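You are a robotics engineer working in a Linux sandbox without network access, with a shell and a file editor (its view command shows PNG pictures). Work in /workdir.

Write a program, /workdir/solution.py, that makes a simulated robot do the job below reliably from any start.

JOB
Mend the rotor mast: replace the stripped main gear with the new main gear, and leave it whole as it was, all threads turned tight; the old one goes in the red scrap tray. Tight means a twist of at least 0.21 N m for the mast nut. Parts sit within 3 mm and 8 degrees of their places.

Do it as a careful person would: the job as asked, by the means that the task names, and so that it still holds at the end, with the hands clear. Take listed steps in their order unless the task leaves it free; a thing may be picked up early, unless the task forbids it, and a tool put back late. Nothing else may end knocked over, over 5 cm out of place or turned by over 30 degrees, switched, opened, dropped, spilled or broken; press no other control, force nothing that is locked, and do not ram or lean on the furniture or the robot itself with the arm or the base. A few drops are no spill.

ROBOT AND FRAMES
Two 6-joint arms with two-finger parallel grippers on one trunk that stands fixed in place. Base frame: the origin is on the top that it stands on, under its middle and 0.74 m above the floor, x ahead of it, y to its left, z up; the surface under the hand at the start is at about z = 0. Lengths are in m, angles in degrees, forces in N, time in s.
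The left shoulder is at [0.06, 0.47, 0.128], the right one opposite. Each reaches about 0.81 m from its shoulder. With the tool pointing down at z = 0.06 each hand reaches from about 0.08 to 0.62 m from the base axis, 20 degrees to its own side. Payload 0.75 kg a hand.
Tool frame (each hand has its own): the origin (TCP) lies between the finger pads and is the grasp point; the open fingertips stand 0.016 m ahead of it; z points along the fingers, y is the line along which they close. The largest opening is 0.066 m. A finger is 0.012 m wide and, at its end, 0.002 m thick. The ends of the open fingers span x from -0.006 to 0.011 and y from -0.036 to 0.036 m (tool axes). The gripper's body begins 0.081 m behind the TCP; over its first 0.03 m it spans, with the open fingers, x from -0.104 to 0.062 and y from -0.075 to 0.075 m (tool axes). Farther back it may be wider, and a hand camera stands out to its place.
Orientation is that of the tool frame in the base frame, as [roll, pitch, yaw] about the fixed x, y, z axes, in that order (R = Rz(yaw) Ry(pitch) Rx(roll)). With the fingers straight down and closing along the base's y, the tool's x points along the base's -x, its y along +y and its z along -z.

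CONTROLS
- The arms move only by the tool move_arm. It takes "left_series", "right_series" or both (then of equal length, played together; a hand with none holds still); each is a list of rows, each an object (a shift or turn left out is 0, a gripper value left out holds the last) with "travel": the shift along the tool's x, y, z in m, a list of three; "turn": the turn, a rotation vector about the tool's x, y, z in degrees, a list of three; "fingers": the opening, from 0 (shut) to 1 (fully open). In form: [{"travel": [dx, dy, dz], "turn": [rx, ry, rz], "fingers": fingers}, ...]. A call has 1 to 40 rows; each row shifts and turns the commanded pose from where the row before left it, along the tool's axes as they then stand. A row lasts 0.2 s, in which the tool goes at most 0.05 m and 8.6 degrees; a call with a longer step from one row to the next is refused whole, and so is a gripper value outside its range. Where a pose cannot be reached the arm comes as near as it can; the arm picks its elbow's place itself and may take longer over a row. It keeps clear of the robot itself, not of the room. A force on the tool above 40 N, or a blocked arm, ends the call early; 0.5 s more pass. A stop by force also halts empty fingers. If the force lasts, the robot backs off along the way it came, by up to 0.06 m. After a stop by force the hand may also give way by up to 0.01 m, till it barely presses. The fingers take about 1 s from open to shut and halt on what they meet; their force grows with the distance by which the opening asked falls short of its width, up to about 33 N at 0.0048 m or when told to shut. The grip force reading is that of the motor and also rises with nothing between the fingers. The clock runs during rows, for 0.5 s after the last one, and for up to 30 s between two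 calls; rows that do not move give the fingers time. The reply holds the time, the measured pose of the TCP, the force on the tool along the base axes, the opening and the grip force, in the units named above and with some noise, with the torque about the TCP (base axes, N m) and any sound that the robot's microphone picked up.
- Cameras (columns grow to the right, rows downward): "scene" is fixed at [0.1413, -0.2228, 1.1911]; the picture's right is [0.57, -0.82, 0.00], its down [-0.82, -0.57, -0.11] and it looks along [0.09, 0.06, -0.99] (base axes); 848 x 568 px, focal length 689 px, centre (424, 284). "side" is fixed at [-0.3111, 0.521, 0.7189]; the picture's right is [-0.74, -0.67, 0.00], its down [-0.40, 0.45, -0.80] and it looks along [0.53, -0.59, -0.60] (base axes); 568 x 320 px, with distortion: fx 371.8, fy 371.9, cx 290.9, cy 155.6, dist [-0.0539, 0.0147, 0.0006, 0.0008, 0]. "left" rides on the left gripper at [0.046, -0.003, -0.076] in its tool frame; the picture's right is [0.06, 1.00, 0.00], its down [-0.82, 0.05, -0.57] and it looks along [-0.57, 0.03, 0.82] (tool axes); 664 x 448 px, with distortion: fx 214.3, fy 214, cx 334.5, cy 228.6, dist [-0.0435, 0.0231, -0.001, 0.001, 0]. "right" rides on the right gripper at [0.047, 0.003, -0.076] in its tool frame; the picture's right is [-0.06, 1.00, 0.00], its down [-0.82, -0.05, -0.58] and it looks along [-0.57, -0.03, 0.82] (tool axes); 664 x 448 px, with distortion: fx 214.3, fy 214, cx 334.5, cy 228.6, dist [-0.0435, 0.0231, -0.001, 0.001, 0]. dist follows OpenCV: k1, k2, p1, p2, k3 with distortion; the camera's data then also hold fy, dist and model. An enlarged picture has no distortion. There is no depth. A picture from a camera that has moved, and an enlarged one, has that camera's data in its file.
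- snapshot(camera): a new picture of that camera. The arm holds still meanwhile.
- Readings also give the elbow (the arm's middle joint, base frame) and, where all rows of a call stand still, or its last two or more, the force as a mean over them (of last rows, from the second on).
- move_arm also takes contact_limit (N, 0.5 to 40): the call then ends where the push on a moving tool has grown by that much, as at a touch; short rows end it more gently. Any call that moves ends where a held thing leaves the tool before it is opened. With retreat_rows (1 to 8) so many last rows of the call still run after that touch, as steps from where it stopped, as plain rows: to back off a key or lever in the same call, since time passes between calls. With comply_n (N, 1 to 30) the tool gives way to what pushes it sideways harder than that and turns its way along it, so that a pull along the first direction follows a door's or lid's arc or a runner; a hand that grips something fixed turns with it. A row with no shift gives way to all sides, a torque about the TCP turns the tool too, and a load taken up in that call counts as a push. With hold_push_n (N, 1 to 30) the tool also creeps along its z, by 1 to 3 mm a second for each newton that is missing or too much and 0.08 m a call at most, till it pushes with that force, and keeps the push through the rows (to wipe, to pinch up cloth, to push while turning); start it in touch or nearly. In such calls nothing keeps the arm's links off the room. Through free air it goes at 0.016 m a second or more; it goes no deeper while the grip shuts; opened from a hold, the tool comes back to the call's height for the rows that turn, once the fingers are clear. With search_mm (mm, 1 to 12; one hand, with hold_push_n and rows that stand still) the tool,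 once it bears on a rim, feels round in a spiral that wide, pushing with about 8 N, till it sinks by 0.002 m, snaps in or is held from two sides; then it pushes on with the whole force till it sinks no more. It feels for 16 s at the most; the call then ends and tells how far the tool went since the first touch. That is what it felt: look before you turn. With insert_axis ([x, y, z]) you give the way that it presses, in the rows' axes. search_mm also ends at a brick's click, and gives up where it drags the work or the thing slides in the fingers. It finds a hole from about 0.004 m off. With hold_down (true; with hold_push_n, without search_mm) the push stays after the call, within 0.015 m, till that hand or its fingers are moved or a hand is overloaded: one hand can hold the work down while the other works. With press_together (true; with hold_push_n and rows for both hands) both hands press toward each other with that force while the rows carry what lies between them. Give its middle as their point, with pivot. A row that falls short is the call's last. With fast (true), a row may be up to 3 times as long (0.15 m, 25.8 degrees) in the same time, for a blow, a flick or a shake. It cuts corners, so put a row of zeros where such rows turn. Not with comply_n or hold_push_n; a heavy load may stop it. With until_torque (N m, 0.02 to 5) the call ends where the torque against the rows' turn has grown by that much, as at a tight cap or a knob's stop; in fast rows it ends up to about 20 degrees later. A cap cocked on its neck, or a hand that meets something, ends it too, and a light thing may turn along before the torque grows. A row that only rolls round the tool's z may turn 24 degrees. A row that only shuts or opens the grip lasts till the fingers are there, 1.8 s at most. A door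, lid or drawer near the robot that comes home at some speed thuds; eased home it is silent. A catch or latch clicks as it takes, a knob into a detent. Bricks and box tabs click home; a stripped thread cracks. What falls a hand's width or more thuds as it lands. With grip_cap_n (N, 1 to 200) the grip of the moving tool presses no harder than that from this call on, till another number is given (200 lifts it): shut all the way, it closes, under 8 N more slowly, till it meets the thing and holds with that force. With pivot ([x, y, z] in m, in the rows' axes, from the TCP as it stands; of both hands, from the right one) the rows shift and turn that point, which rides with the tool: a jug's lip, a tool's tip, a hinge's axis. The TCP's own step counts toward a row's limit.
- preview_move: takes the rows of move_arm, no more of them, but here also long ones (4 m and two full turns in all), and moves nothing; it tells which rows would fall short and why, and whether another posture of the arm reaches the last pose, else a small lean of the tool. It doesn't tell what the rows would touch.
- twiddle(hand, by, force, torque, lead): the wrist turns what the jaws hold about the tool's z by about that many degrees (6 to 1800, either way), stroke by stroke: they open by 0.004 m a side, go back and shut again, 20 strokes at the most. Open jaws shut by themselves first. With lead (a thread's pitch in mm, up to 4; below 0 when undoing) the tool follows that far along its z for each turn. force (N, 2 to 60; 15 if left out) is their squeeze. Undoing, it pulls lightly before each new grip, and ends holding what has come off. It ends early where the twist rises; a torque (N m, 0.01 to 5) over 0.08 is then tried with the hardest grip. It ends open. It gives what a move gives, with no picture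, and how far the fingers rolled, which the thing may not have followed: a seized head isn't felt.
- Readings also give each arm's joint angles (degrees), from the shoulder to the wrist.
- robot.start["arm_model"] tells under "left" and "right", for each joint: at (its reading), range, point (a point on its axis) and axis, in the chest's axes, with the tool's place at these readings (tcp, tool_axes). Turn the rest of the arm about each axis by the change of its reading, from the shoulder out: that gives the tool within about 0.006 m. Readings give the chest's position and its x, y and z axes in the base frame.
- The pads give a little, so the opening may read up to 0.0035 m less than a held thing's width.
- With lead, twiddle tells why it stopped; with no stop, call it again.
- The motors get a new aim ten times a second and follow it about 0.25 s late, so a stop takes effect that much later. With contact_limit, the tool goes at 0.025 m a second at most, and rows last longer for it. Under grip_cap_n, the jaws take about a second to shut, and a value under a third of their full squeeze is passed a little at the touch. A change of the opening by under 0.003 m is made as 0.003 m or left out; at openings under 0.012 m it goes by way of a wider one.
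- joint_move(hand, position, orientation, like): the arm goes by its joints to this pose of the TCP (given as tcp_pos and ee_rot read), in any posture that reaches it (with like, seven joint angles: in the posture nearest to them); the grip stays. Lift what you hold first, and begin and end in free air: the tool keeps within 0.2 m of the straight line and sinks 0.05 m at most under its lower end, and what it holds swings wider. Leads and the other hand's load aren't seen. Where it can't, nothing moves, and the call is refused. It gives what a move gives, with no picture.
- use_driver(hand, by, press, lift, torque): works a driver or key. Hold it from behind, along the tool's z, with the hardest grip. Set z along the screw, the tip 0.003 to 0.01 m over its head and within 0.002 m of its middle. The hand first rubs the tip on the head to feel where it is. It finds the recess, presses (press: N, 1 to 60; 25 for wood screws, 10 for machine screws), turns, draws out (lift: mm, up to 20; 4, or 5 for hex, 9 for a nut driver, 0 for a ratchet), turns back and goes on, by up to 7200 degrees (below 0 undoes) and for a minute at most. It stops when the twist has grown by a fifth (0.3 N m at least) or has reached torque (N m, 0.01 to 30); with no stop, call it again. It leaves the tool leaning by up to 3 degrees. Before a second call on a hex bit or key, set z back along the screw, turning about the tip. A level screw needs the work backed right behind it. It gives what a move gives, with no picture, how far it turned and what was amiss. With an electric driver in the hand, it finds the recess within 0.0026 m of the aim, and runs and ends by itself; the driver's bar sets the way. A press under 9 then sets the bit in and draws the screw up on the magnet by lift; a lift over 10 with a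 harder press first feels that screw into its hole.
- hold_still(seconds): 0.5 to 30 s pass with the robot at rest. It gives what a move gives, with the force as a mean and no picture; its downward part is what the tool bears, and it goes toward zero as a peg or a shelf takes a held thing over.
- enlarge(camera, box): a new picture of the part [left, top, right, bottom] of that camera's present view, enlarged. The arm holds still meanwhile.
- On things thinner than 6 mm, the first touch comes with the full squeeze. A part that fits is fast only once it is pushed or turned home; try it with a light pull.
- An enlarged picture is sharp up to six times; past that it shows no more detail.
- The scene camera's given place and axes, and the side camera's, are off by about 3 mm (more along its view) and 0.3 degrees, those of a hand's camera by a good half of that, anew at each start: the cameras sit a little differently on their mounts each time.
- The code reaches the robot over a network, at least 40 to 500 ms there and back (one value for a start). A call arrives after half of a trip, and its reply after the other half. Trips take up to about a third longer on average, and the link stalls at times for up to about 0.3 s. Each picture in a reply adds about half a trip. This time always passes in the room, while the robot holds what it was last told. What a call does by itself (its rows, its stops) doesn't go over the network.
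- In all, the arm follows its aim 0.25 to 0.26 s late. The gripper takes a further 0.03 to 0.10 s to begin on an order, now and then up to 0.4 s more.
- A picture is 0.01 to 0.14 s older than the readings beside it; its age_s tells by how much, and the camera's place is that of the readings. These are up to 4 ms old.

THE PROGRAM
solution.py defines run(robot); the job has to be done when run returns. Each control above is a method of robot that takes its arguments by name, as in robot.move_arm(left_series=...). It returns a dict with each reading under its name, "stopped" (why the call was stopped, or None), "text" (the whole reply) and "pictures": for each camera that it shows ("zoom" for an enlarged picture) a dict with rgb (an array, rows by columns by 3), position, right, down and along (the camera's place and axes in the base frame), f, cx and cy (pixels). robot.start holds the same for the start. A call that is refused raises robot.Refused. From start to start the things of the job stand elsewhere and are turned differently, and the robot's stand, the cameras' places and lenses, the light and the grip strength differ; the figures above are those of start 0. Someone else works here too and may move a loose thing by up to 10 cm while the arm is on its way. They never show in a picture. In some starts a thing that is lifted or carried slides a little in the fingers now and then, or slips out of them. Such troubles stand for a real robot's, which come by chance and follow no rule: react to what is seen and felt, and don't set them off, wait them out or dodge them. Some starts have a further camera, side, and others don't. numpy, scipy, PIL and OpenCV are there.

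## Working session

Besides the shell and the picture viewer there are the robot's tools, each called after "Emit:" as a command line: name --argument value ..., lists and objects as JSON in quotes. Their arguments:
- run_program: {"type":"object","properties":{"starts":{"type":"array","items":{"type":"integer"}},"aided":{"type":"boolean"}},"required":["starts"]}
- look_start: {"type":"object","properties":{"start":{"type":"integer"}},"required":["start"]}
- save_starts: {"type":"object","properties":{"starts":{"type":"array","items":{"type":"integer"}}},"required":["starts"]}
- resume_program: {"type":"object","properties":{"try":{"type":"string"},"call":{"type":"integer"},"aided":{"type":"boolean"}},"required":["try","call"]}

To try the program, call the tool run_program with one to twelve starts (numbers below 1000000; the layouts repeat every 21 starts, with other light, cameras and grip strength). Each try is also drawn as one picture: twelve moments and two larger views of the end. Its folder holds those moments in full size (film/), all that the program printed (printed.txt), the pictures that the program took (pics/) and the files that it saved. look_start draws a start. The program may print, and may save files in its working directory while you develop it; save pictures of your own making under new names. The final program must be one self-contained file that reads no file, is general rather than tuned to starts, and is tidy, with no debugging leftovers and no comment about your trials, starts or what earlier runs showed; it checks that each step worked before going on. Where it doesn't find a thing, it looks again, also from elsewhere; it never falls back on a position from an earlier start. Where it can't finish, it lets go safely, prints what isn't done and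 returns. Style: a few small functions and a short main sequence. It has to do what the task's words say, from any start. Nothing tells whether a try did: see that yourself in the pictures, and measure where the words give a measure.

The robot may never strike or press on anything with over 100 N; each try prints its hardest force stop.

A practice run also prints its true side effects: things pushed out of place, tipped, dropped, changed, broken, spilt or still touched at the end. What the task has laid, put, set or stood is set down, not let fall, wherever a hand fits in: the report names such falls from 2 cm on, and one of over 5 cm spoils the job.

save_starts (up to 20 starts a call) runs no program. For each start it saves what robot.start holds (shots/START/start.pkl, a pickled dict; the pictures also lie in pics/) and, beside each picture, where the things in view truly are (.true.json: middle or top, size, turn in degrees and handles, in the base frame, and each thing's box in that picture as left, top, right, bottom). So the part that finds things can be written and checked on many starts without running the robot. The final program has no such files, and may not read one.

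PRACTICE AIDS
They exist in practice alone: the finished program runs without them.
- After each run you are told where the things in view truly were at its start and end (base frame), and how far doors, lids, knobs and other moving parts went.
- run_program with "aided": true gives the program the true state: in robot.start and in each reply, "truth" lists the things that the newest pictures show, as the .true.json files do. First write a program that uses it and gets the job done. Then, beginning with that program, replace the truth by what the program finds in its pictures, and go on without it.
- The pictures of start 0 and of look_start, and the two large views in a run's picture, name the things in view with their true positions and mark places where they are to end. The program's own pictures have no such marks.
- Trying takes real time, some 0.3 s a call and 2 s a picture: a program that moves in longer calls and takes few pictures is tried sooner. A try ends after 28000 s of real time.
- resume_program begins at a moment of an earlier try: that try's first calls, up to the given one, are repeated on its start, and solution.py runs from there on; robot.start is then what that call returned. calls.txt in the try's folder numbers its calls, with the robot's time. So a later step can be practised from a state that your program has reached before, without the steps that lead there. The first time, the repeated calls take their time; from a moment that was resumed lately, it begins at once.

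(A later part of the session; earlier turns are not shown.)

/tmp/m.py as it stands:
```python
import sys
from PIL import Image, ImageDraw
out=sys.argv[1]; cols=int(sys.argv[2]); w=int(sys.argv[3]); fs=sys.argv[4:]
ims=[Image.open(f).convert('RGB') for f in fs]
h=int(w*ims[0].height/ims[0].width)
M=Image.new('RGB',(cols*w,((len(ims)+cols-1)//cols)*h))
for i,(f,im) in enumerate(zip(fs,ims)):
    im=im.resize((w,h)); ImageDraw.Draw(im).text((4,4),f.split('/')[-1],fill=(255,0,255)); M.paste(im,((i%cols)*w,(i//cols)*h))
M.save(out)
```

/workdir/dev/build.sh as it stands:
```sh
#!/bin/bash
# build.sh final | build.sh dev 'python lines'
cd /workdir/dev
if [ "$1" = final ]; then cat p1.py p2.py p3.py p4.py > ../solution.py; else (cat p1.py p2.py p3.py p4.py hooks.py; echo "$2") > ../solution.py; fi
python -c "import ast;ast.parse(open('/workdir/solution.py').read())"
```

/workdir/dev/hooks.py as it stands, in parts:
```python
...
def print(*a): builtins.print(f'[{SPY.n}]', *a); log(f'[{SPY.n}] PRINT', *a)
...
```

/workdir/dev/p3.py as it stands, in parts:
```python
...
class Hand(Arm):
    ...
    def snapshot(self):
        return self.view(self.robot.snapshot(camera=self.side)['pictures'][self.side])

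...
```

View /tmp/a.png

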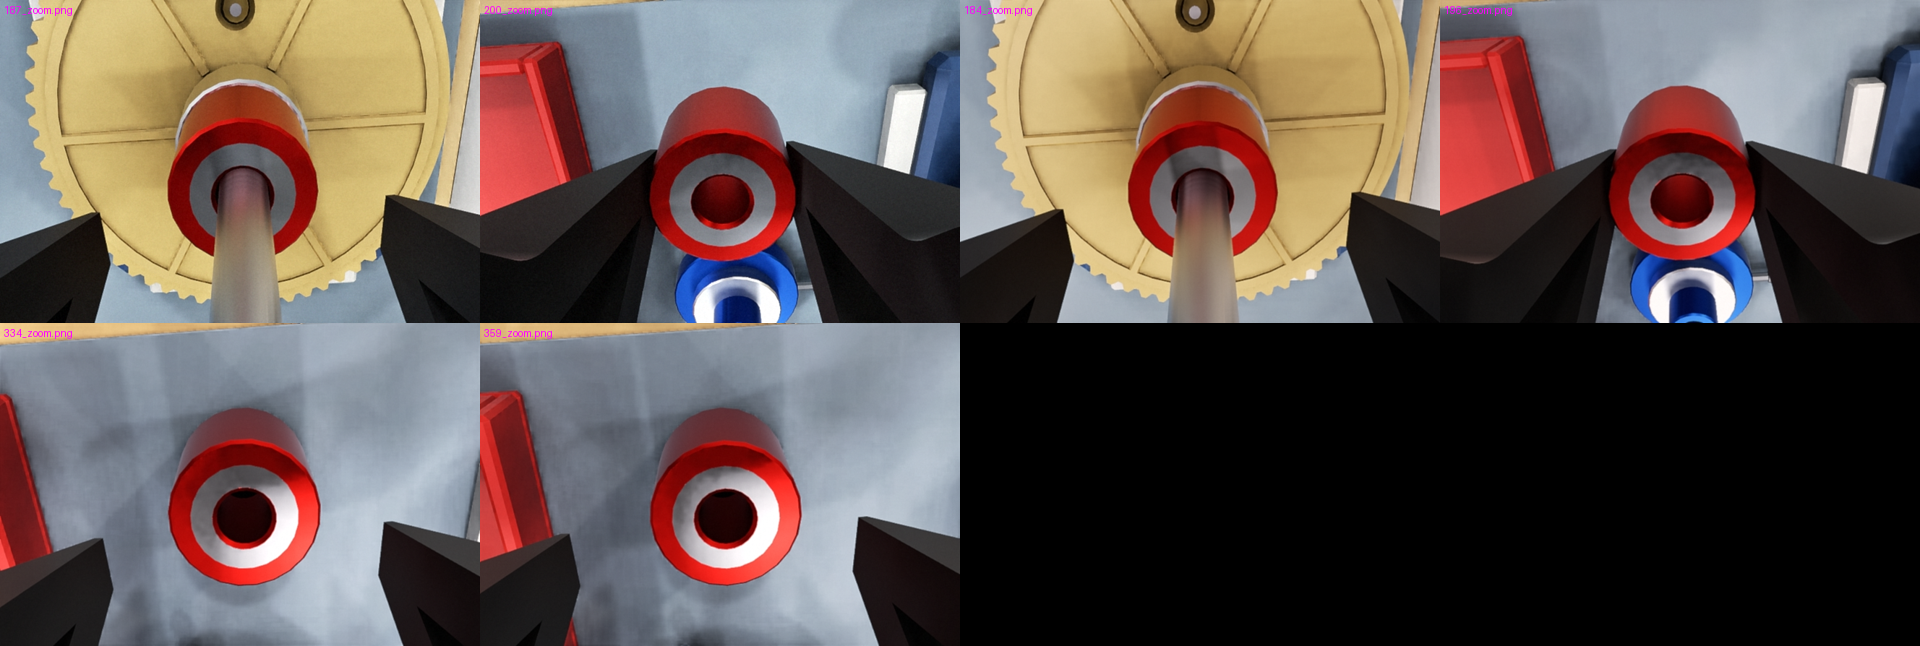

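Emit:
run_program --starts '[617,618,619,620,621,622,623,624,625,626,627,628]'

```text
start 617: the program ran to its end; ended at 828 s after 524 calls; force stops 0; side effects: none; picture: runs/045_start617/film.png
truly, at the start (base frame, m): main gear middle [0.295, 0.183, 0.024], turned -123.0 degrees; bearing block middle [0.27, -0.08, 0.088], turned -90.0 degrees; swashplate middle [0.266, -0.08, 0.12], turned -90.0 degrees; rotor head middle [0.27, -0.08, 0.152], turned -90.0 degrees; mast nut middle [0.27, -0.08, 0.174], turned -90.0 degrees; stripped main gear middle [0.27, -0.08, 0.06], turned -90.0 degrees; red scrap tray inside top [0.285, -0.33, 0.014], turned -90.0 degrees; blue tool box lid middle [0.623, 0.355, 0.27], turned to -0.0 degrees (shut 0.0, open 100.0); mast stand middle [0.27, -0.08, 0.093], turned -90.0 degrees; scrap tray middle [0.285, -0.33, 0.023], turned -90.0 degrees; blue tool box middle [0.631, 0.352, 0.115], turned 65.0 degrees; rotor project board middle [0.325, -0.08, 0.01], turned -90.0 degrees; rotor leaflet middle [0.592, -0.403, 0.133], turned -96.0 degrees
truly, at the end (base frame, m): main gear middle [0.27, -0.081, 0.06], turned -89.0 degrees; bearing block middle [0.27, -0.08, 0.088], turned -77.0 degrees; swashplate middle [0.266, -0.08, 0.12], turned -91.0 degrees; rotor head middle [0.27, -0.081, 0.152], turned -90.0 degrees; mast nut middle [0.27, -0.081, 0.174], turned -86.0 degrees; stripped main gear middle [0.285, -0.328, 0.028], turned -90.0 degrees; red scrap tray inside top [0.285, -0.33, 0.014], turned -90.0 degrees; scrap tray middle [0.285, -0.33, 0.023], turned -90.0 degrees; blue tool box lid middle [0.623, 0.355, 0.27], turned to -0.0 degrees (shut 0.0, open 100.0); rotor leaflet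 middle [0.592, -0.403, 0.133], turned -96.0 degrees; blue tool box middle [0.631, 0.352, 0.115], turned 65.0 degrees; mast stand middle [0.27, -0.081, 0.093], turned -90.0 degrees
truly, parts that move: blue tool box lid turns from 0 (shut) to 100 (open) degrees: -0 at the start, -0 to -0 on the way, -0 at the end
the bearing block is not between the fingers
the new gear is not where it was

start 618: the program ran to its end; ended at 821 s after 522 calls; force stops 0; side effects: none; picture: runs/045_start618/film.png
truly, at the start (base frame, m): main gear middle [0.253, 0.191, 0.024], turned -146.0 degrees; bearing block middle [0.27, -0.08, 0.088], turned -90.0 degrees; swashplate middle [0.266, -0.08, 0.12], turned -90.0 degrees; rotor head middle [0.27, -0.08, 0.152], turned -90.0 degrees; mast nut middle [0.27, -0.08, 0.174], turned -90.0 degrees; stripped main gear middle [0.27, -0.08, 0.06], turned -90.0 degrees; red scrap tray inside top [0.285, -0.33, 0.014], turned -90.0 degrees; blue tool box lid middle [0.623, 0.355, 0.27], turned to -0.0 degrees (shut 0.0, open 100.0); mast stand middle [0.27, -0.08, 0.093], turned -90.0 degrees; scrap tray middle [0.285, -0.33, 0.023], turned -90.0 degrees; blue tool box middle [0.631, 0.352, 0.115], turned 65.0 degrees; rotor project board middle [0.325, -0.08, 0.01], turned -90.0 degrees; rotor leaflet middle [0.591, -0.388, 0.133], turned -86.0 degrees
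truly, at the end (base frame, m): main gear middle [0.27, -0.081, 0.06], turned -90.0 degrees; bearing block middle [0.27, -0.081, 0.088], turned -91.0 degrees; swashplate middle [0.266, -0.081, 0.12], turned -89.0 degrees; rotor head middle [0.27, -0.081, 0.152], turned -90.0 degrees; mast nut middle [0.27, -0.08, 0.174], turned -140.0 degrees; stripped main gear middle [0.289, -0.331, 0.028], turned -92.0 degrees; red scrap tray inside top [0.285, -0.33, 0.014], turned -90.0 degrees; scrap tray middle [0.285, -0.33, 0.023], turned -90.0 degrees; blue tool box lid middle [0.623, 0.355, 0.27], turned to -0.0 degrees (shut 0.0, open 100.0); rotor leaflet middle [0.591, -0.388, 0.133], turned -86.0 degrees; blue tool box middle [0.631, 0.352, 0.115], turned 65.0 degrees
truly, parts that move: blue tool box lid turns from 0 (shut) to 100 (open) degrees: -0 at the start, -0 to -0 on the way, -0 at the end
the mast nut is not between the fingers
the swashplate is not between the fingers

start 619: the program ran to its end; ended at 768 s after 479 calls; force stops 0; side effects: none; picture: runs/045_start619/film.png
truly, at the start (base frame, m): main gear middle [0.337, 0.191, 0.024], turned 11.0 degrees; bearing block middle [0.27, -0.08, 0.088], turned -90.0 degrees; swashplate middle [0.266, -0.08, 0.12], turned -90.0 degrees; rotor head middle [0.27, -0.08, 0.152], turned -90.0 degrees; mast nut middle [0.27, -0.08, 0.174], turned -90.0 degrees; stripped main gear middle [0.27, -0.08, 0.06], turned -90.0 degrees; red scrap tray inside top [0.285, -0.33, 0.014], turned -90.0 degrees; blue tool box lid middle [0.623, 0.355, 0.27], turned to -0.0 degrees (shut 0.0, open 100.0); scrap tray middle [0.285, -0.33, 0.023], turned -90.0 degrees; mast stand middle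 [0.27, -0.08, 0.093], turned -90.0 degrees; blue tool box middle [0.63, 0.352, 0.115], turned 65.0 degrees; rotor project board middle [0.325, -0.08, 0.01], turned -90.0 degrees; rotor leaflet middle [0.614, -0.392, 0.133], turned -89.0 degrees
truly, at the end (base frame, m): main gear middle [0.27, -0.081, 0.06], turned 90.0 degrees; bearing block middle [0.271, -0.08, 0.088], turned -91.0 degrees; swashplate middle [0.267, -0.08, 0.12], turned -90.0 degrees; rotor head middle [0.27, -0.081, 0.152], turned -90.0 degrees; mast nut middle [0.27, -0.08, 0.174], turned -102.0 degrees; stripped main gear middle [0.285, -0.327, 0.028], turned -92.0 degrees; red scrap tray inside top [0.285, -0.33, 0.014], turned -90.0 degrees; scrap tray middle [0.285, -0.33, 0.023], turned -90.0 degrees; blue tool box lid middle [0.623, 0.355, 0.27], turned to -0.0 degrees (shut 0.0, open 100.0); rotor leaflet middle [0.614, -0.392, 0.133], turned -89.0 degrees; blue tool box middle [0.63, 0.352, 0.115], turned 65.0 degrees; mast stand middle [0.27, -0.08, 0.093], turned -90.0 degrees
truly, parts that move: blue tool box lid turns from 0 (shut) to 100 (open) degrees: -0 at the start, -0 to -0 on the way, -0 at the end

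start 620: the program ran to its end; ended at 845 s after 475 calls; force stops 0; side effects: none; picture: runs/045_start620/film.png
truly, at the start (base frame, m): main gear middle [0.188, 0.206, 0.023], turned -154.0 degrees; bearing block middle [0.27, -0.08, 0.088], turned -90.0 degrees; swashplate middle [0.266, -0.08, 0.12], turned -90.0 degrees; rotor head middle [0.27, -0.08, 0.152], turned -90.0 degrees; mast nut middle [0.27, -0.08, 0.174], turned -90.0 degrees; stripped main gear middle [0.27, -0.08, 0.06], turned -90.0 degrees; red scrap tray inside top [0.285, -0.33, 0.014], turned -90.0 degrees; mast stand middle [0.27, -0.08, 0.093], turned -90.0 degrees; scrap tray middle [0.285, -0.33, 0.023], turned -90.0 degrees; rotor project board middle [0.325, -0.08, 0.01], turned -90.0 degrees; blue tool box lid middle [0.623, 0.355, 0.27], turned to -0.0 degrees (shut 0.0, open 100.0); blue tool box middle [0.631, 0.352, 0.115], turned 65.0 degrees; rotor leaflet middle [0.594, -0.408, 0.133], turned -84.0 degrees
truly, at the end (base frame, m): main gear middle [0.271, -0.08, 0.06], turned -91.0 degrees; bearing block middle [0.27, -0.079, 0.088], turned -91.0 degrees; swashplate middle [0.266, -0.079, 0.12], turned -90.0 degrees; rotor head middle [0.27, -0.08, 0.152], turned -91.0 degrees; mast nut middle [0.27, -0.08, 0.174], turned -89.0 degrees; stripped main gear middle [0.288, -0.325, 0.028], turned -90.0 degrees; red scrap tray inside top [0.285, -0.33, 0.014], turned -90.0 degrees; scrap tray middle [0.285, -0.33, 0.023], turned -90.0 degrees; blue tool box lid middle [0.623, 0.355, 0.27], turned to -0.0 degrees (shut 0.0, open 100.0); rotor leaflet middle [0.594, -0.408, 0.133], turned -84.0 degrees; blue tool box middle [0.631, 0.352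, 0.115], turned 65.0 degrees; mast stand middle [0.27, -0.08, 0.093], turned -90.0 degrees
truly, parts that move: blue tool box lid turns from 0 (shut) to 100 (open) degrees: -0 at the start, -0 to -0 on the way, -0 at the end

start 621: the program ran to its end; ended at 809 s after 467 calls; force stops 0; side effects: none; picture: runs/045_start621/film.png
truly, at the start (base frame, m): main gear middle [0.231, 0.144, 0.024], turned -115.0 degrees; bearing block middle [0.27, -0.08, 0.088], turned -90.0 degrees; swashplate middle [0.266, -0.08, 0.12], turned -90.0 degrees; rotor head middle [0.27, -0.08, 0.152], turned -90.0 degrees; mast nut middle [0.27, -0.08, 0.174], turned -90.0 degrees; stripped main gear middle [0.27, -0.08, 0.06], turned -90.0 degrees; red scrap tray inside top [0.285, -0.33, 0.014], turned -90.0 degrees; blue tool box lid middle [0.623, 0.355, 0.27], turned to -0.0 degrees (shut 0.0, open 100.0); scrap tray middle [0.285, -0.33, 0.023], turned -90.0 degrees; blue tool box middle [0.631, 0.352, 0.115], turned 65.0 degrees; mast stand middle [0.27, -0.08, 0.093], turned -90.0 degrees; rotor project board middle [0.325, -0.08, 0.01], turned -90.0 degrees; rotor leaflet middle [0.609, -0.366, 0.133], turned -89.0 degrees
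truly, at the end (base frame, m): main gear middle [0.27, -0.081, 0.06], turned -90.0 degrees; bearing block middle [0.27, -0.08, 0.088], turned -90.0 degrees; swashplate middle [0.266, -0.081, 0.12], turned -90.0 degrees; rotor head middle [0.269, -0.081, 0.152], turned -90.0 degrees; mast nut middle [0.27, -0.081, 0.174], turned -93.0 degrees; stripped main gear middle [0.288, -0.324, 0.028], turned -91.0 degrees; red scrap tray inside top [0.285, -0.33, 0.014], turned -90.0 degrees; scrap tray middle [0.285, -0.33, 0.023], turned -90.0 degrees; blue tool box lid middle [0.623, 0.355, 0.27], turned to -0.0 degrees (shut 0.0, open 100.0); rotor leaflet middle [0.609, -0.366, 0.133], turned -89.0 degrees; blue tool box middle [0.631, 0.352, 0.115], turned 65.0 degrees; mast stand middle [0.27, -0.081, 0.093], turned -90.0 degrees
truly, parts that move: blue tool box lid turns from 0 (shut) to 100 (open) degrees: -0 at the start, -0 to -0 on the way, -0 at the end

start 622: the program ran to its end; ended at 908 s after 517 calls; force stops 0; side effects: none; picture: runs/045_start622/film.png
truly, at the start (base frame, m): main gear middle [0.287, 0.22, 0.024], turned 71.0 degrees; bearing block middle [0.27, -0.08, 0.088], turned -90.0 degrees; swashplate middle [0.266, -0.08, 0.12], turned -90.0 degrees; rotor head middle [0.27, -0.08, 0.152], turned -90.0 degrees; mast nut middle [0.27, -0.08, 0.174], turned -90.0 degrees; stripped main gear middle [0.27, -0.08, 0.06], turned -90.0 degrees; red scrap tray inside top [0.285, -0.33, 0.014], turned -90.0 degrees; mast stand middle [0.27, -0.08, 0.093], turned -90.0 degrees; scrap tray middle [0.285, -0.33, 0.023], turned -90.0 degrees; blue tool box lid middle [0.623, 0.355, 0.27], turned to -0.0 degrees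 (shut 0.0, open 100.0); rotor project board middle [0.325, -0.08, 0.01], turned -90.0 degrees; blue tool box middle [0.631, 0.352, 0.115], turned 65.0 degrees; rotor leaflet middle [0.58, -0.41, 0.133], turned -88.0 degrees
truly, at the end (base frame, m): main gear middle [0.27, -0.08, 0.06], turned 90.0 degrees; bearing block middle [0.27, -0.079, 0.088], turned -91.0 degrees; swashplate middle [0.267, -0.08, 0.12], turned -90.0 degrees; rotor head middle [0.27, -0.08, 0.152], turned -90.0 degrees; mast nut middle [0.27, -0.08, 0.174], turned -87.0 degrees; stripped main gear middle [0.288, -0.327, 0.028], turned -90.0 degrees; red scrap tray inside top [0.285, -0.33, 0.014], turned -90.0 degrees; scrap tray middle [0.285, -0.33, 0.023], turned -90.0 degrees; rotor leaflet middle [0.58, -0.41, 0.133], turned -88.0 degrees; blue tool box lid middle [0.623, 0.355, 0.27], turned to -0.0 degrees (shut 0.0, open 100.0); blue tool box middle [0.631, 0.352, 0.115], turned 65.0 degrees; mast stand middle [0.27, -0.08, 0.093], turned -90.0 degrees
truly, parts that move: blue tool box lid turns from 0 (shut) to 100 (open) degrees: -0 at the start, -0 to -0 on the way, -0 at the end
the swashplate is not where it was

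start 623: the program ran to its end; ended at 847 s after 467 calls; force stops 0; side effects: none; picture: runs/045_start623/film.png
truly, at the start (base frame, m): main gear middle [0.228, 0.168, 0.024], turned 48.0 degrees; bearing block middle [0.27, -0.08, 0.088], turned -90.0 degrees; swashplate middle [0.266, -0.08, 0.12], turned -90.0 degrees; rotor head middle [0.27, -0.08, 0.152], turned -90.0 degrees; mast nut middle [0.27, -0.08, 0.174], turned -90.0 degrees; stripped main gear middle [0.27, -0.08, 0.06], turned -90.0 degrees; red scrap tray inside top [0.285, -0.33, 0.014], turned -90.0 degrees; scrap tray middle [0.285, -0.33, 0.023], turned -90.0 degrees; mast stand middle [0.27, -0.08, 0.093], turned -90.0 degrees; rotor project board middle [0.325, -0.08, 0.01], turned -90.0 degrees; blue tool box lid middle [0.623, 0.355, 0.27], turned to -0.0 degrees (shut 0.0, open 100.0); blue tool box middle [0.63, 0.352, 0.115], turned 65.0 degrees; rotor leaflet middle [0.606, -0.386, 0.133], turned -91.0 degrees
truly, at the end (base frame, m): main gear middle [0.27, -0.081, 0.06], turned 90.0 degrees; bearing block middle [0.27, -0.08, 0.088], turned -90.0 degrees; swashplate middle [0.266, -0.08, 0.12], turned -89.0 degrees; rotor head middle [0.27, -0.08, 0.152], turned -90.0 degrees; mast nut middle [0.27, -0.081, 0.174], turned -103.0 degrees; stripped main gear middle [0.288, -0.326, 0.028], turned -90.0 degrees; red scrap tray inside top [0.285, -0.33, 0.014], turned -90.0 degrees; scrap tray middle [0.285, -0.33, 0.023], turned -90.0 degrees; blue tool box lid middle [0.623, 0.355, 0.27], turned to -0.0 degrees (shut 0.0, open 100.0); rotor leaflet middle [0.606, -0.386, 0.133], turned -91.0 degrees; blue tool box middle [0.63, 0.352, 0.115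], turned 65.0 degrees
truly, parts that move: blue tool box lid turns from 0 (shut) to 100 (open) degrees: -0 at the start, -0 to -0 on the way, -0 at the end

start 624: the program ran to its end; ended at 1011 s after 561 calls; force stops 0; side effects: none; picture: runs/045_start624/film.png
truly, at the start (base frame, m): main gear middle [0.321, 0.178, 0.024], turned 168.0 degrees; bearing block middle [0.27, -0.03, 0.088], turned -90.0 degrees; swashplate middle [0.266, -0.03, 0.12], turned -90.0 degrees; rotor head middle [0.27, -0.03, 0.152], turned -90.0 degrees; mast nut middle [0.27, -0.03, 0.174], turned -90.0 degrees; stripped main gear middle [0.27, -0.03, 0.06], turned -90.0 degrees; red scrap tray inside top [0.285, -0.28, 0.014], turned -90.0 degrees; mast stand middle [0.27, -0.03, 0.093], turned -90.0 degrees; scrap tray middle [0.285, -0.28, 0.023], turned -90.0 degrees; rotor project board middle [0.325, -0.03, 0.01], turned -90.0 degrees; rotor leaflet middle [0.567, -0.39, 0.133], turned -90.0 degrees
truly, at the end (base frame, m): main gear middle [0.27, -0.031, 0.06], turned 91.0 degrees; bearing block middle [0.27, -0.03, 0.088], turned -96.0 degrees; swashplate middle [0.266, -0.031, 0.12], turned -89.0 degrees; rotor head middle [0.27, -0.031, 0.152], turned -90.0 degrees; mast nut middle [0.27, -0.031, 0.174], turned -102.0 degrees; stripped main gear middle [0.285, -0.278, 0.028], turned -90.0 degrees; red scrap tray inside top [0.285, -0.28, 0.014], turned -90.0 degrees; scrap tray middle [0.285, -0.28, 0.023], turned -90.0 degrees; blue tool box lid middle [0.623, 0.405, 0.27], turned to -0.0 degrees (shut 0.0, open 100.0); rotor leaflet middle [0.567, -0.39, 0.133], turned -90.0 degrees; blue tool box middle [0.63, 0.402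, 0.115], turned 65.0 degrees
truly, parts that move: blue tool box lid turns from 0 (shut) to 100 (open) degrees: -0 at the start, -0 to -0 on the way, -0 at the end
the new gear is not where it was
the swashplate does not sit right

start 625: the program ran to its end; ended at 798 s after 472 calls; force stops 0; side effects: none; picture: runs/045_start625/film.png
truly, at the start (base frame, m): main gear middle [0.3, 0.149, 0.024], turned -25.0 degrees; bearing block middle [0.27, -0.08, 0.088], turned -90.0 degrees; swashplate middle [0.266, -0.08, 0.12], turned -90.0 degrees; rotor head middle [0.27, -0.08, 0.152], turned -90.0 degrees; mast nut middle [0.27, -0.08, 0.174], turned -90.0 degrees; stripped main gear middle [0.27, -0.08, 0.06], turned -90.0 degrees; red scrap tray inside top [0.285, -0.33, 0.014], turned -90.0 degrees; scrap tray middle [0.285, -0.33, 0.023], turned -90.0 degrees; blue tool box lid middle [0.623, 0.355, 0.27], turned to -0.0 degrees (shut 0.0, open 100.0); mast stand middle [0.27, -0.08, 0.093], turned -90.0 degrees; rotor project board middle [0.325, -0.08, 0.01], turned -90.0 degrees; rotor leaflet middle [0.588, -0.402, 0.133], turned -87.0 degrees; blue tool box middle [0.631, 0.352, 0.115], turned 65.0 degrees
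truly, at the end (base frame, m): main gear middle [0.271, -0.081, 0.06], turned -90.0 degrees; bearing block middle [0.271, -0.08, 0.088], turned -90.0 degrees; swashplate middle [0.266, -0.081, 0.12], turned -89.0 degrees; rotor head middle [0.27, -0.08, 0.152], turned -90.0 degrees; mast nut middle [0.27, -0.08, 0.174], turned -131.0 degrees; stripped main gear middle [0.29, -0.327, 0.028], turned -91.0 degrees; red scrap tray inside top [0.285, -0.33, 0.014], turned -90.0 degrees; scrap tray middle [0.285, -0.33, 0.023], turned -90.0 degrees; blue tool box lid middle [0.623, 0.355, 0.27], turned to -0.0 degrees (shut 0.0, open 100.0); rotor leaflet middle [0.588, -0.402, 0.133], turned -87.0 degrees; blue tool box middle [0.631, 0.352, 0.115], turned 65.0 degrees; mast stand middle [0.27, -0.08, 0.093], turned -90.0 degrees
truly, parts that move: blue tool box lid turns from 0 (shut) to 100 (open) degrees: -0 at the start, -0 to -0 on the way, -0 at the end

start 626: the program ran to its end; ended at 866 s after 473 calls; force stops 0; side effects: none; picture: runs/045_start626/film.png
truly, at the start (base frame, m): main gear middle [0.208, 0.071, 0.024], turned -70.0 degrees; bearing block middle [0.27, -0.08, 0.088], turned -90.0 degrees; swashplate middle [0.266, -0.08, 0.12], turned -90.0 degrees; rotor head middle [0.27, -0.08, 0.152], turned -90.0 degrees; mast nut middle [0.27, -0.08, 0.174], turned -90.0 degrees; stripped main gear middle [0.27, -0.08, 0.06], turned -90.0 degrees; red scrap tray inside top [0.285, -0.33, 0.014], turned -90.0 degrees; blue tool box lid middle [0.623, 0.355, 0.27], turned to -0.0 degrees (shut 0.0, open 100.0); scrap tray middle [0.285, -0.33, 0.023], turned -90.0 degrees; blue tool box middle [0.63, 0.352,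 0.115], turned 65.0 degrees; mast stand middle [0.27, -0.08, 0.093], turned -90.0 degrees; rotor project board middle [0.325, -0.08, 0.01], turned -90.0 degrees; rotor leaflet middle [0.594, -0.39, 0.133], turned -95.0 degrees
truly, at the end (base frame, m): main gear middle [0.27, -0.081, 0.06], turned -89.0 degrees; bearing block middle [0.27, -0.08, 0.088], turned -95.0 degrees; swashplate middle [0.265, -0.081, 0.12], turned -89.0 degrees; rotor head middle [0.27, -0.081, 0.152], turned -90.0 degrees; mast nut middle [0.27, -0.08, 0.174], turned -91.0 degrees; stripped main gear middle [0.289, -0.326, 0.028], turned -90.0 degrees; red scrap tray inside top [0.285, -0.33, 0.014], turned -90.0 degrees; scrap tray middle [0.285, -0.33, 0.023], turned -90.0 degrees; blue tool box lid middle [0.623, 0.355, 0.27], turned to -0.0 degrees (shut 0.0, open 100.0); rotor leaflet middle [0.594, -0.39, 0.133], turned -95.0 degrees; blue tool box middle [0.63, 0.352, 0.115], turned 65.0 degrees
truly, parts that move: blue tool box lid turns from 0 (shut) to 100 (open) degrees: -0 at the start, -0 to -0 on the way, -0 at the end

start 627: the program ran to its end; ended at 871 s after 480 calls; force stops 0; side effects: none; picture: runs/045_start627/film.png
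truly, at the start (base frame, m): main gear middle [0.211, 0.145, 0.024], turned -74.0 degrees; swashplate middle [0.266, -0.08, 0.12], turned -90.0 degrees; rotor head middle [0.27, -0.08, 0.152], turned -90.0 degrees; mast nut middle [0.27, -0.08, 0.174], turned -90.0 degrees; stripped main gear middle [0.27, -0.08, 0.06], turned -90.0 degrees; red scrap tray inside top [0.285, -0.33, 0.014], turned -90.0 degrees; blue tool box lid middle [0.623, 0.355, 0.27], turned to -0.0 degrees (shut 0.0, open 100.0); scrap tray middle [0.285, -0.33, 0.023], turned -90.0 degrees; mast stand middle [0.27, -0.08, 0.093], turned -90.0 degrees; blue tool box middle [0.63, 0.352, 0.115], turned 65.0 degrees; rotor project board middle [0.325, -0.08, 0.01], turned -90.0 degrees; rotor leaflet middle [0.602, -0.404, 0.133], turned -86.0 degrees
truly, at the end (base frame, m): main gear middle [0.27, -0.081, 0.06], turned -89.0 degrees; bearing block middle [0.27, -0.081, 0.088], turned -91.0 degrees; swashplate middle [0.266, -0.081, 0.12], turned -89.0 degrees; rotor head middle [0.27, -0.081, 0.152], turned -90.0 degrees; mast nut middle [0.27, -0.081, 0.174], turned -79.0 degrees; stripped main gear middle [0.287, -0.324, 0.028], turned -91.0 degrees; red scrap tray inside top [0.285, -0.33, 0.014], turned -90.0 degrees; scrap tray middle [0.285, -0.33, 0.023], turned -90.0 degrees; blue tool box lid middle [0.623, 0.355, 0.27], turned to -0.0 degrees (shut 0.0, open 100.0); rotor leaflet middle [0.602, -0.404, 0.133], turned -86.0 degrees; blue tool box middle [0.63, 0.352, 0.115], turned 65.0 degrees; mast stand middle [0.27, -0.081, 0.093], turned -90.0 degrees
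truly, parts that move: blue tool box lid turns from 0 (shut) to 100 (open) degrees: -0 at the start, -0 to -0 on the way, -0 at the end

start 628: the program ran to its end; ended at 877 s after 514 calls; force stops 0; side effects: none; picture: runs/045_start628/film.png
truly, at the start (base frame, m): main gear middle [0.186, 0.215, 0.023], turned 94.0 degrees; bearing block middle [0.27, -0.08, 0.088], turned -90.0 degrees; swashplate middle [0.266, -0.08, 0.12], turned -90.0 degrees; rotor head middle [0.27, -0.08, 0.152], turned -90.0 degrees; mast nut middle [0.27, -0.08, 0.174], turned -90.0 degrees; stripped main gear middle [0.27, -0.08, 0.06], turned -90.0 degrees; red scrap tray inside top [0.285, -0.33, 0.014], turned -90.0 degrees; blue tool box lid middle [0.623, 0.355, 0.27], turned to -0.0 degrees (shut 0.0, open 100.0); mast stand middle [0.27, -0.08, 0.093], turned -90.0 degrees; scrap tray middle [0.285, -0.33, 0.023], turned -90.0 degrees; rotor project board middle [0.325, -0.08, 0.01], turned -90.0 degrees; blue tool box middle [0.631, 0.352, 0.115], turned 65.0 degrees; rotor leaflet middle [0.598, -0.389, 0.133], turned -92.0 degrees
truly, at the end (base frame, m): main gear middle [0.269, -0.081, 0.06], turned 90.0 degrees; bearing block middle [0.27, -0.08, 0.088], turned -104.0 degrees; swashplate middle [0.265, -0.081, 0.12], turned -89.0 degrees; rotor head middle [0.27, -0.081, 0.152], turned -90.0 degrees; mast nut middle [0.27, -0.081, 0.174], turned -58.0 degrees; stripped main gear middle [0.286, -0.325, 0.028], turned -90.0 degrees; red scrap tray inside top [0.285, -0.33, 0.014], turned -90.0 degrees; scrap tray middle [0.285, -0.33, 0.023], turned -90.0 degrees; blue tool box lid middle [0.623, 0.355, 0.27], turned to -0.0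 degrees (shut 0.0, open 100.0); rotor leaflet middle [0.598, -0.389, 0.133], turned -92.0 degrees; blue tool box middle [0.631, 0.352, 0.115], turned 65.0 degrees; mast stand middle [0.27, -0.081, 0.093], turned -90.0 degrees
truly, parts that move: blue tool box lid turns from 0 (shut) to 100 (open) degrees: -0 at the start, -0 to -0 on the way, -0 at the end
the mast nut is not between the fingers
the bearing block is not between the fingers
```

```bash
cd /workdir/runs; ls -d 026* 027*; tail -32 $(ls -d 027* | head -1)/solution.py; cat $(ls -d 027* | head -1)/printed.txt | cut -c1-400; tail -42 045_start628/calls.txt | cut -c1-100 | tr '\n' ';'
```

```text
026_start13
027_start13
        st = pickle.load(open(f'/workdir/runs/{RESUME[0]}/state{RESUME[1]}.pkl', 'rb')); first = RESUME[1]
        SPY.start = dict(pickle.load(open(f'/workdir/runs/{RESUME[0]}/start.pk', 'rb'))); SPY.n = st['n']; SITE = st['site']
    pickle.dump(dict(SPY.start), open('start.pk', 'wb'))
    b = BENCH = Bench(SPY)
    if RESUME:
        for k, v in st['places'].items(): getattr(b, k).place = v
        for s, v in st['hands'].items():
            h = getattr(b, s); vars(h).update(v); h.part = h.part and getattr(b, h.part)
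    elif 'truth' in robot.start:
        tr = robot.start['truth']; tr = tr['things'] if isinstance(tr, dict) else tr
        SITE = [t['centre'][:2] for t in tr if t['name'] == 'mast stand'][0]
    try:
        for i, (name, step) in enumerate(STEPS):
            if first <= i < LAST:
                save(b, i)
                if not persist(b, step): print('NOT DONE', name); return
        save(b, min(LAST, len(STEPS)))
        extra(b)
    except Exception as e: traceback.print_exc(file=LOG); print('FAILED', repr(e))
def extra(b): pass
RESUME, LAST, VERBOSE, PICS, RECORD = None, 99, 1, True, True
RESUME=("023_start13",1); LAST=1; VERBOSE=0
def extra(b):
    h=b.right; hover(h,b.nut.place,90); grip_nut(b,100)
    for _ in range(26): h.roll(-3)
    for _ in range(30):
        h.roll(3)
        if h.twist>.5: break
    h.fingers(.046); h.follow([h.relaxed()]); grip_nut(b,100)
    for _ in range(26): h.roll(-3)
    leave_nut(h)

473 812.5 s move_arm;474 812.7 s snapshot;475 813.2 s enlarge;476 815.2 s move_arm;477 816.5 s move_arm;478 817.6 s move_arm;479 823.9 s move_arm;480 825.0 s move_arm;481 828.9 s move_arm;482 829.0 s snapshot;483 829.6 s enlarge;484 831.6 s move_arm;485 832.9 s move_arm;486 834.1 s move_arm;487 842.4 s move_arm;488 843.4 s move_arm;489 847.1 s move_arm;490 847.3 s snapshot;491 847.8 s enlarge;492 849.7 s move_arm;493 851.0 s move_arm;494 852.1 s move_arm;495 855.9 s move_arm;496 856.8 s move_arm;497 857.7 s move_arm;498 858.6 s move_arm;499 859.5 s move_arm;500 860.4 s move_arm;501 861.4 s move_arm;502 862.3 s move_arm;503 863.2 s move_arm;504 864.1 s move_arm;505 865.1 s move_arm;506 866.0 s move_arm;507 867.7 s move_arm;508 868.8 s move_arm;509 869.0 s snapshot;510 869.7 s enlarge;511 871.7 s move_arm;512 871.9 s snapshot;513 872.4 s enlarge;514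 877.3 s move_arm;
```

```bash
cd /workdir && cat > solution.py <<'EOF'
import numpy as np
def run(robot):
    def nut():
        r = robot.snapshot(camera='right'); tr = r['truth']; tr = tr['things'] if isinstance(tr, dict) else tr
        return [(t['yaw'], t['centre'][2]) for t in tr if t['name'] == 'mast nut']
    print('start', robot.start.get('right_width'), robot.start.get('right_tcp_pos'), nut())
    r = robot.move_arm(right_series=[{'fingers': 0}])
    print('grip', r['right_width'], r['right_moment'], r['right_joint angles'][6], nut())
    for k in range(30):
        r = robot.move_arm(right_series=[{'turn': [0, 0, 3]}])
        print(k, r['right_moment'][2], r['right_joint angles'][6], nut(), [l for l in r['text'].split('\n') if 'heard' in l])
        if abs(r['right_moment'][2]) > 0.52: break
EOF
tail -24 runs/045_start627/calls.txt | tr '\n' ';'; echo; tail -24 runs/045_start618/calls.txt | tr '\n' ';'
```

```text
457 840.0 s move_arm;458 840.2 s snapshot;459 840.9 s enlarge;460 843.1 s move_arm;461 844.5 s move_arm;462 845.6 s move_arm;463 849.2 s move_arm;464 850.2 s move_arm;465 851.1 s move_arm;466 852.1 s move_arm;467 853.0 s move_arm;468 854.0 s move_arm;469 855.0 s move_arm;470 856.0 s move_arm;471 857.1 s move_arm;472 858.1 s move_arm;473 859.9 s move_arm;474 861.3 s move_arm;475 861.6 s snapshot;476 862.3 s enlarge;477 864.5 s move_arm;478 864.8 s snapshot;479 865.4 s enlarge;480 870.5 s move_arm;
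499 787.4 s move_arm;500 788.3 s move_arm;501 794.5 s move_arm;502 795.9 s move_arm;503 799.5 s move_arm;504 799.5 s snapshot;505 799.9 s enlarge;506 801.7 s move_arm;507 803.0 s move_arm;508 804.0 s move_arm;509 806.6 s move_arm;510 807.4 s move_arm;511 808.1 s move_arm;512 808.9 s move_arm;513 809.8 s move_arm;514 810.6 s move_arm;515 812.2 s move_arm;516 813.3 s move_arm;517 813.5 s snapshot;518 814.0 s enlarge;519 815.7 s move_arm;520 815.8 s snapshot;521 816.1 s enlarge;522 820.7 s move_arm;
```

Emit:
resume_program --try "045_start628" --call 506 --aided true

```text
start 628: the program ran to its end; ended at 871 s after 9 calls; force stops 0; side effects: rotor nut is still touched; picture: runs/046_start628/film.png
truly, at the start (base frame, m): main gear middle [0.186, 0.215, 0.023], turned 94.0 degrees; bearing block middle [0.27, -0.08, 0.088], turned -90.0 degrees; swashplate middle [0.266, -0.08, 0.12], turned -90.0 degrees; rotor head middle [0.27, -0.08, 0.152], turned -90.0 degrees; mast nut middle [0.27, -0.08, 0.174], turned -90.0 degrees; stripped main gear middle [0.27, -0.08, 0.06], turned -90.0 degrees; red scrap tray inside top [0.285, -0.33, 0.014], turned -90.0 degrees; blue tool box lid middle [0.623, 0.355, 0.27], turned to -0.0 degrees (shut 0.0, open 100.0); mast stand middle [0.27, -0.08, 0.093], turned -90.0 degrees; scrap tray middle [0.285, -0.33, 0.023], turned -90.0 degrees; rotor project board middle [0.325, -0.08, 0.01], turned -90.0 degrees; blue tool box middle [0.631, 0.352, 0.115], turned 65.0 degrees; rotor leaflet middle [0.598, -0.389, 0.133], turned -92.0 degrees
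truly, at the end (base frame, m): main gear middle [0.269, -0.081, 0.06], turned 90.0 degrees; bearing block middle [0.27, -0.08, 0.088], turned -104.0 degrees; swashplate middle [0.265, -0.081, 0.12], turned -90.0 degrees; rotor head middle [0.27, -0.081, 0.152], turned -90.0 degrees; mast nut middle [0.27, -0.081, 0.174], turned -63.0 degrees; stripped main gear middle [0.286, -0.325, 0.028], turned -90.0 degrees; red scrap tray inside top [0.285, -0.33, 0.014], turned -90.0 degrees; mast stand middle [0.27, -0.081, 0.093], turned -90.0 degrees; rotor project board middle [0.325, -0.08, 0.01], turned -90.0 degrees; scrap tray middle [0.285, -0.33, 0.023], turned -90.0 degrees; wing project board middle [0.137, -0.1, -0.116], turned -90.0 degrees; blue tool box lid middle [0.623, 0.355, 0.27], turned to -0.0 degrees (shut 0.0, open 100.0); blue tool box middle [0.631, 0.352, 0.115], turned 65.0 degrees; quad project board middle [0.137, -0.1, -0.232], turned -90.0 degrees
truly, parts that move: blue tool box lid turns from 0 (shut) to 100 (open) degrees: -0 at the start, -0 to -0 on the way, -0 at the end
start 0.0458 [0.265, -0.0782, 0.1874] [(-58.0, 0.174)]
grip 0.0298 [-0.05, 0.19, 0.03] -42.2 [(-58.0, 0.174)]
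0 0.42 -41.2 [(-59.0, 0.174)] []
1 0.47 -38.3 [(-61.0, 0.174)] []
2 0.53 -35.6 [(-63.0, 0.174)] []
```

```bash
cd /workdir/dev && ./build.sh final && cmp ../solution.py old/v044/solution.py && cmp ../solution.py ../runs/045_start628/solution.py && echo "solution.py = v044 (the one tried in 044 and 045)"; awk 'length>120' ../solution.py; grep -n "open(\|pickle\|truth\|VERBOSE\|log(" ../solution.py; grep -n "#" ../solution.py | grep -v "# -----"
```

```text
solution.py = v044 (the one tried in 044 and 045)
68:# An edge is an array of pairs: a point on it, and a second point just beside it along the edge.
105:        super().__init__(-radius, radius, -radius, radius, z0 + 5e-4, z1 - 5e-4, frame)  # less the chamfers
413:SLACK = 0.02  # the fingers open so much wider than a part
430:        self.faults = np.zeros(9)  # by how much the six joint readings and the board's place are off
569:        self.eye = None  # the camera's pose in the tool's frame
570:        self.part = self.hold = None  # the held part, and its pose in the tool's frame
661:WORK_AREA = (-0.19, -0.45), (0.235, 0.45)  # loose things lie between these corners, even when shifted
662:CLEAR = 0.225  # a tool at this height passes over the mast with any part
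664:ROOM = 0.008  # the gap that the hand and its load keep from other things
683:        self.place = None  # while it is held, or not yet found
988:GEAR_TILT = 32  # leaning so far, the palm passes the mast while the fingers hold a gear at its foot
989:TIGHT = 0.33  # N m over the twist of the running nut
1130:HEAD_ANEW = STEPS[1:3] + STEPS[-4:]  # the nut comes off, and head and nut go on again
```

```bash
cd /workdir/runs && python /tmp/m.py /tmp/a.png 4 480 $(for s in 617 618 619 620 621 622 623 624 625 626 627 628; do ls 045_start$s/pics/*zoom.png | tail -1; done)
```

```text
(no output)
```

View /tmp/a.png

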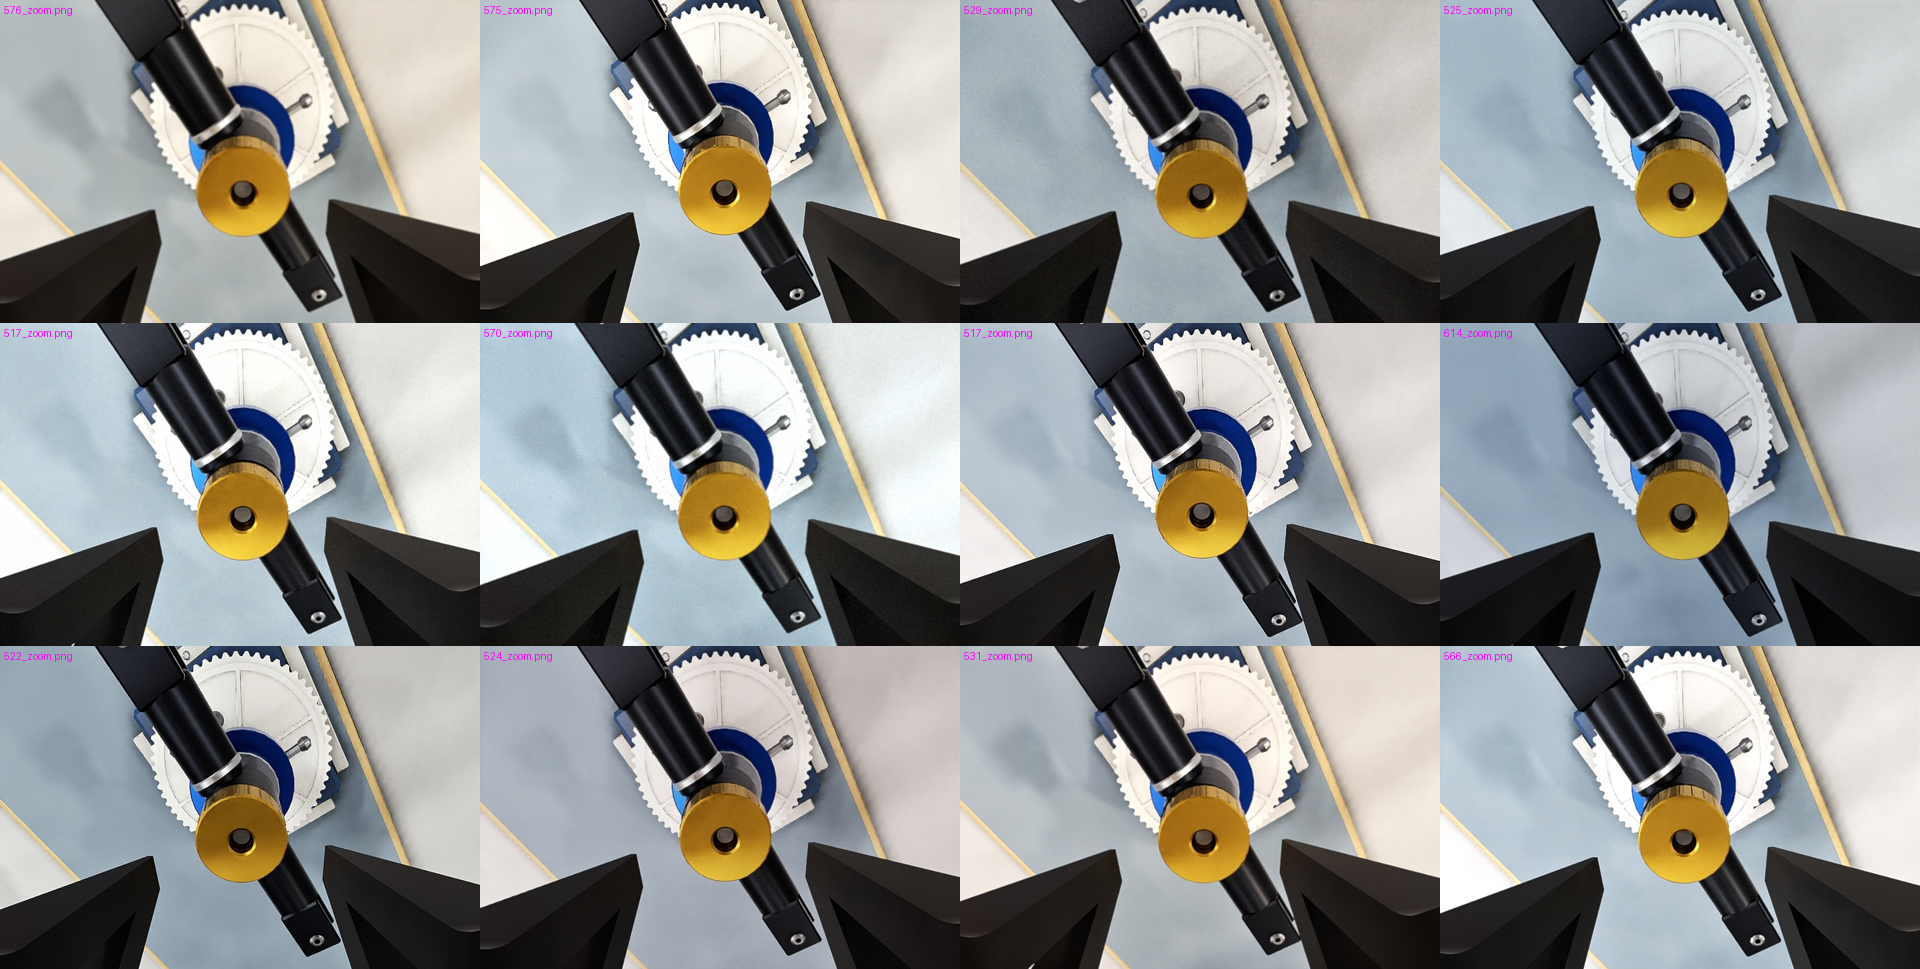

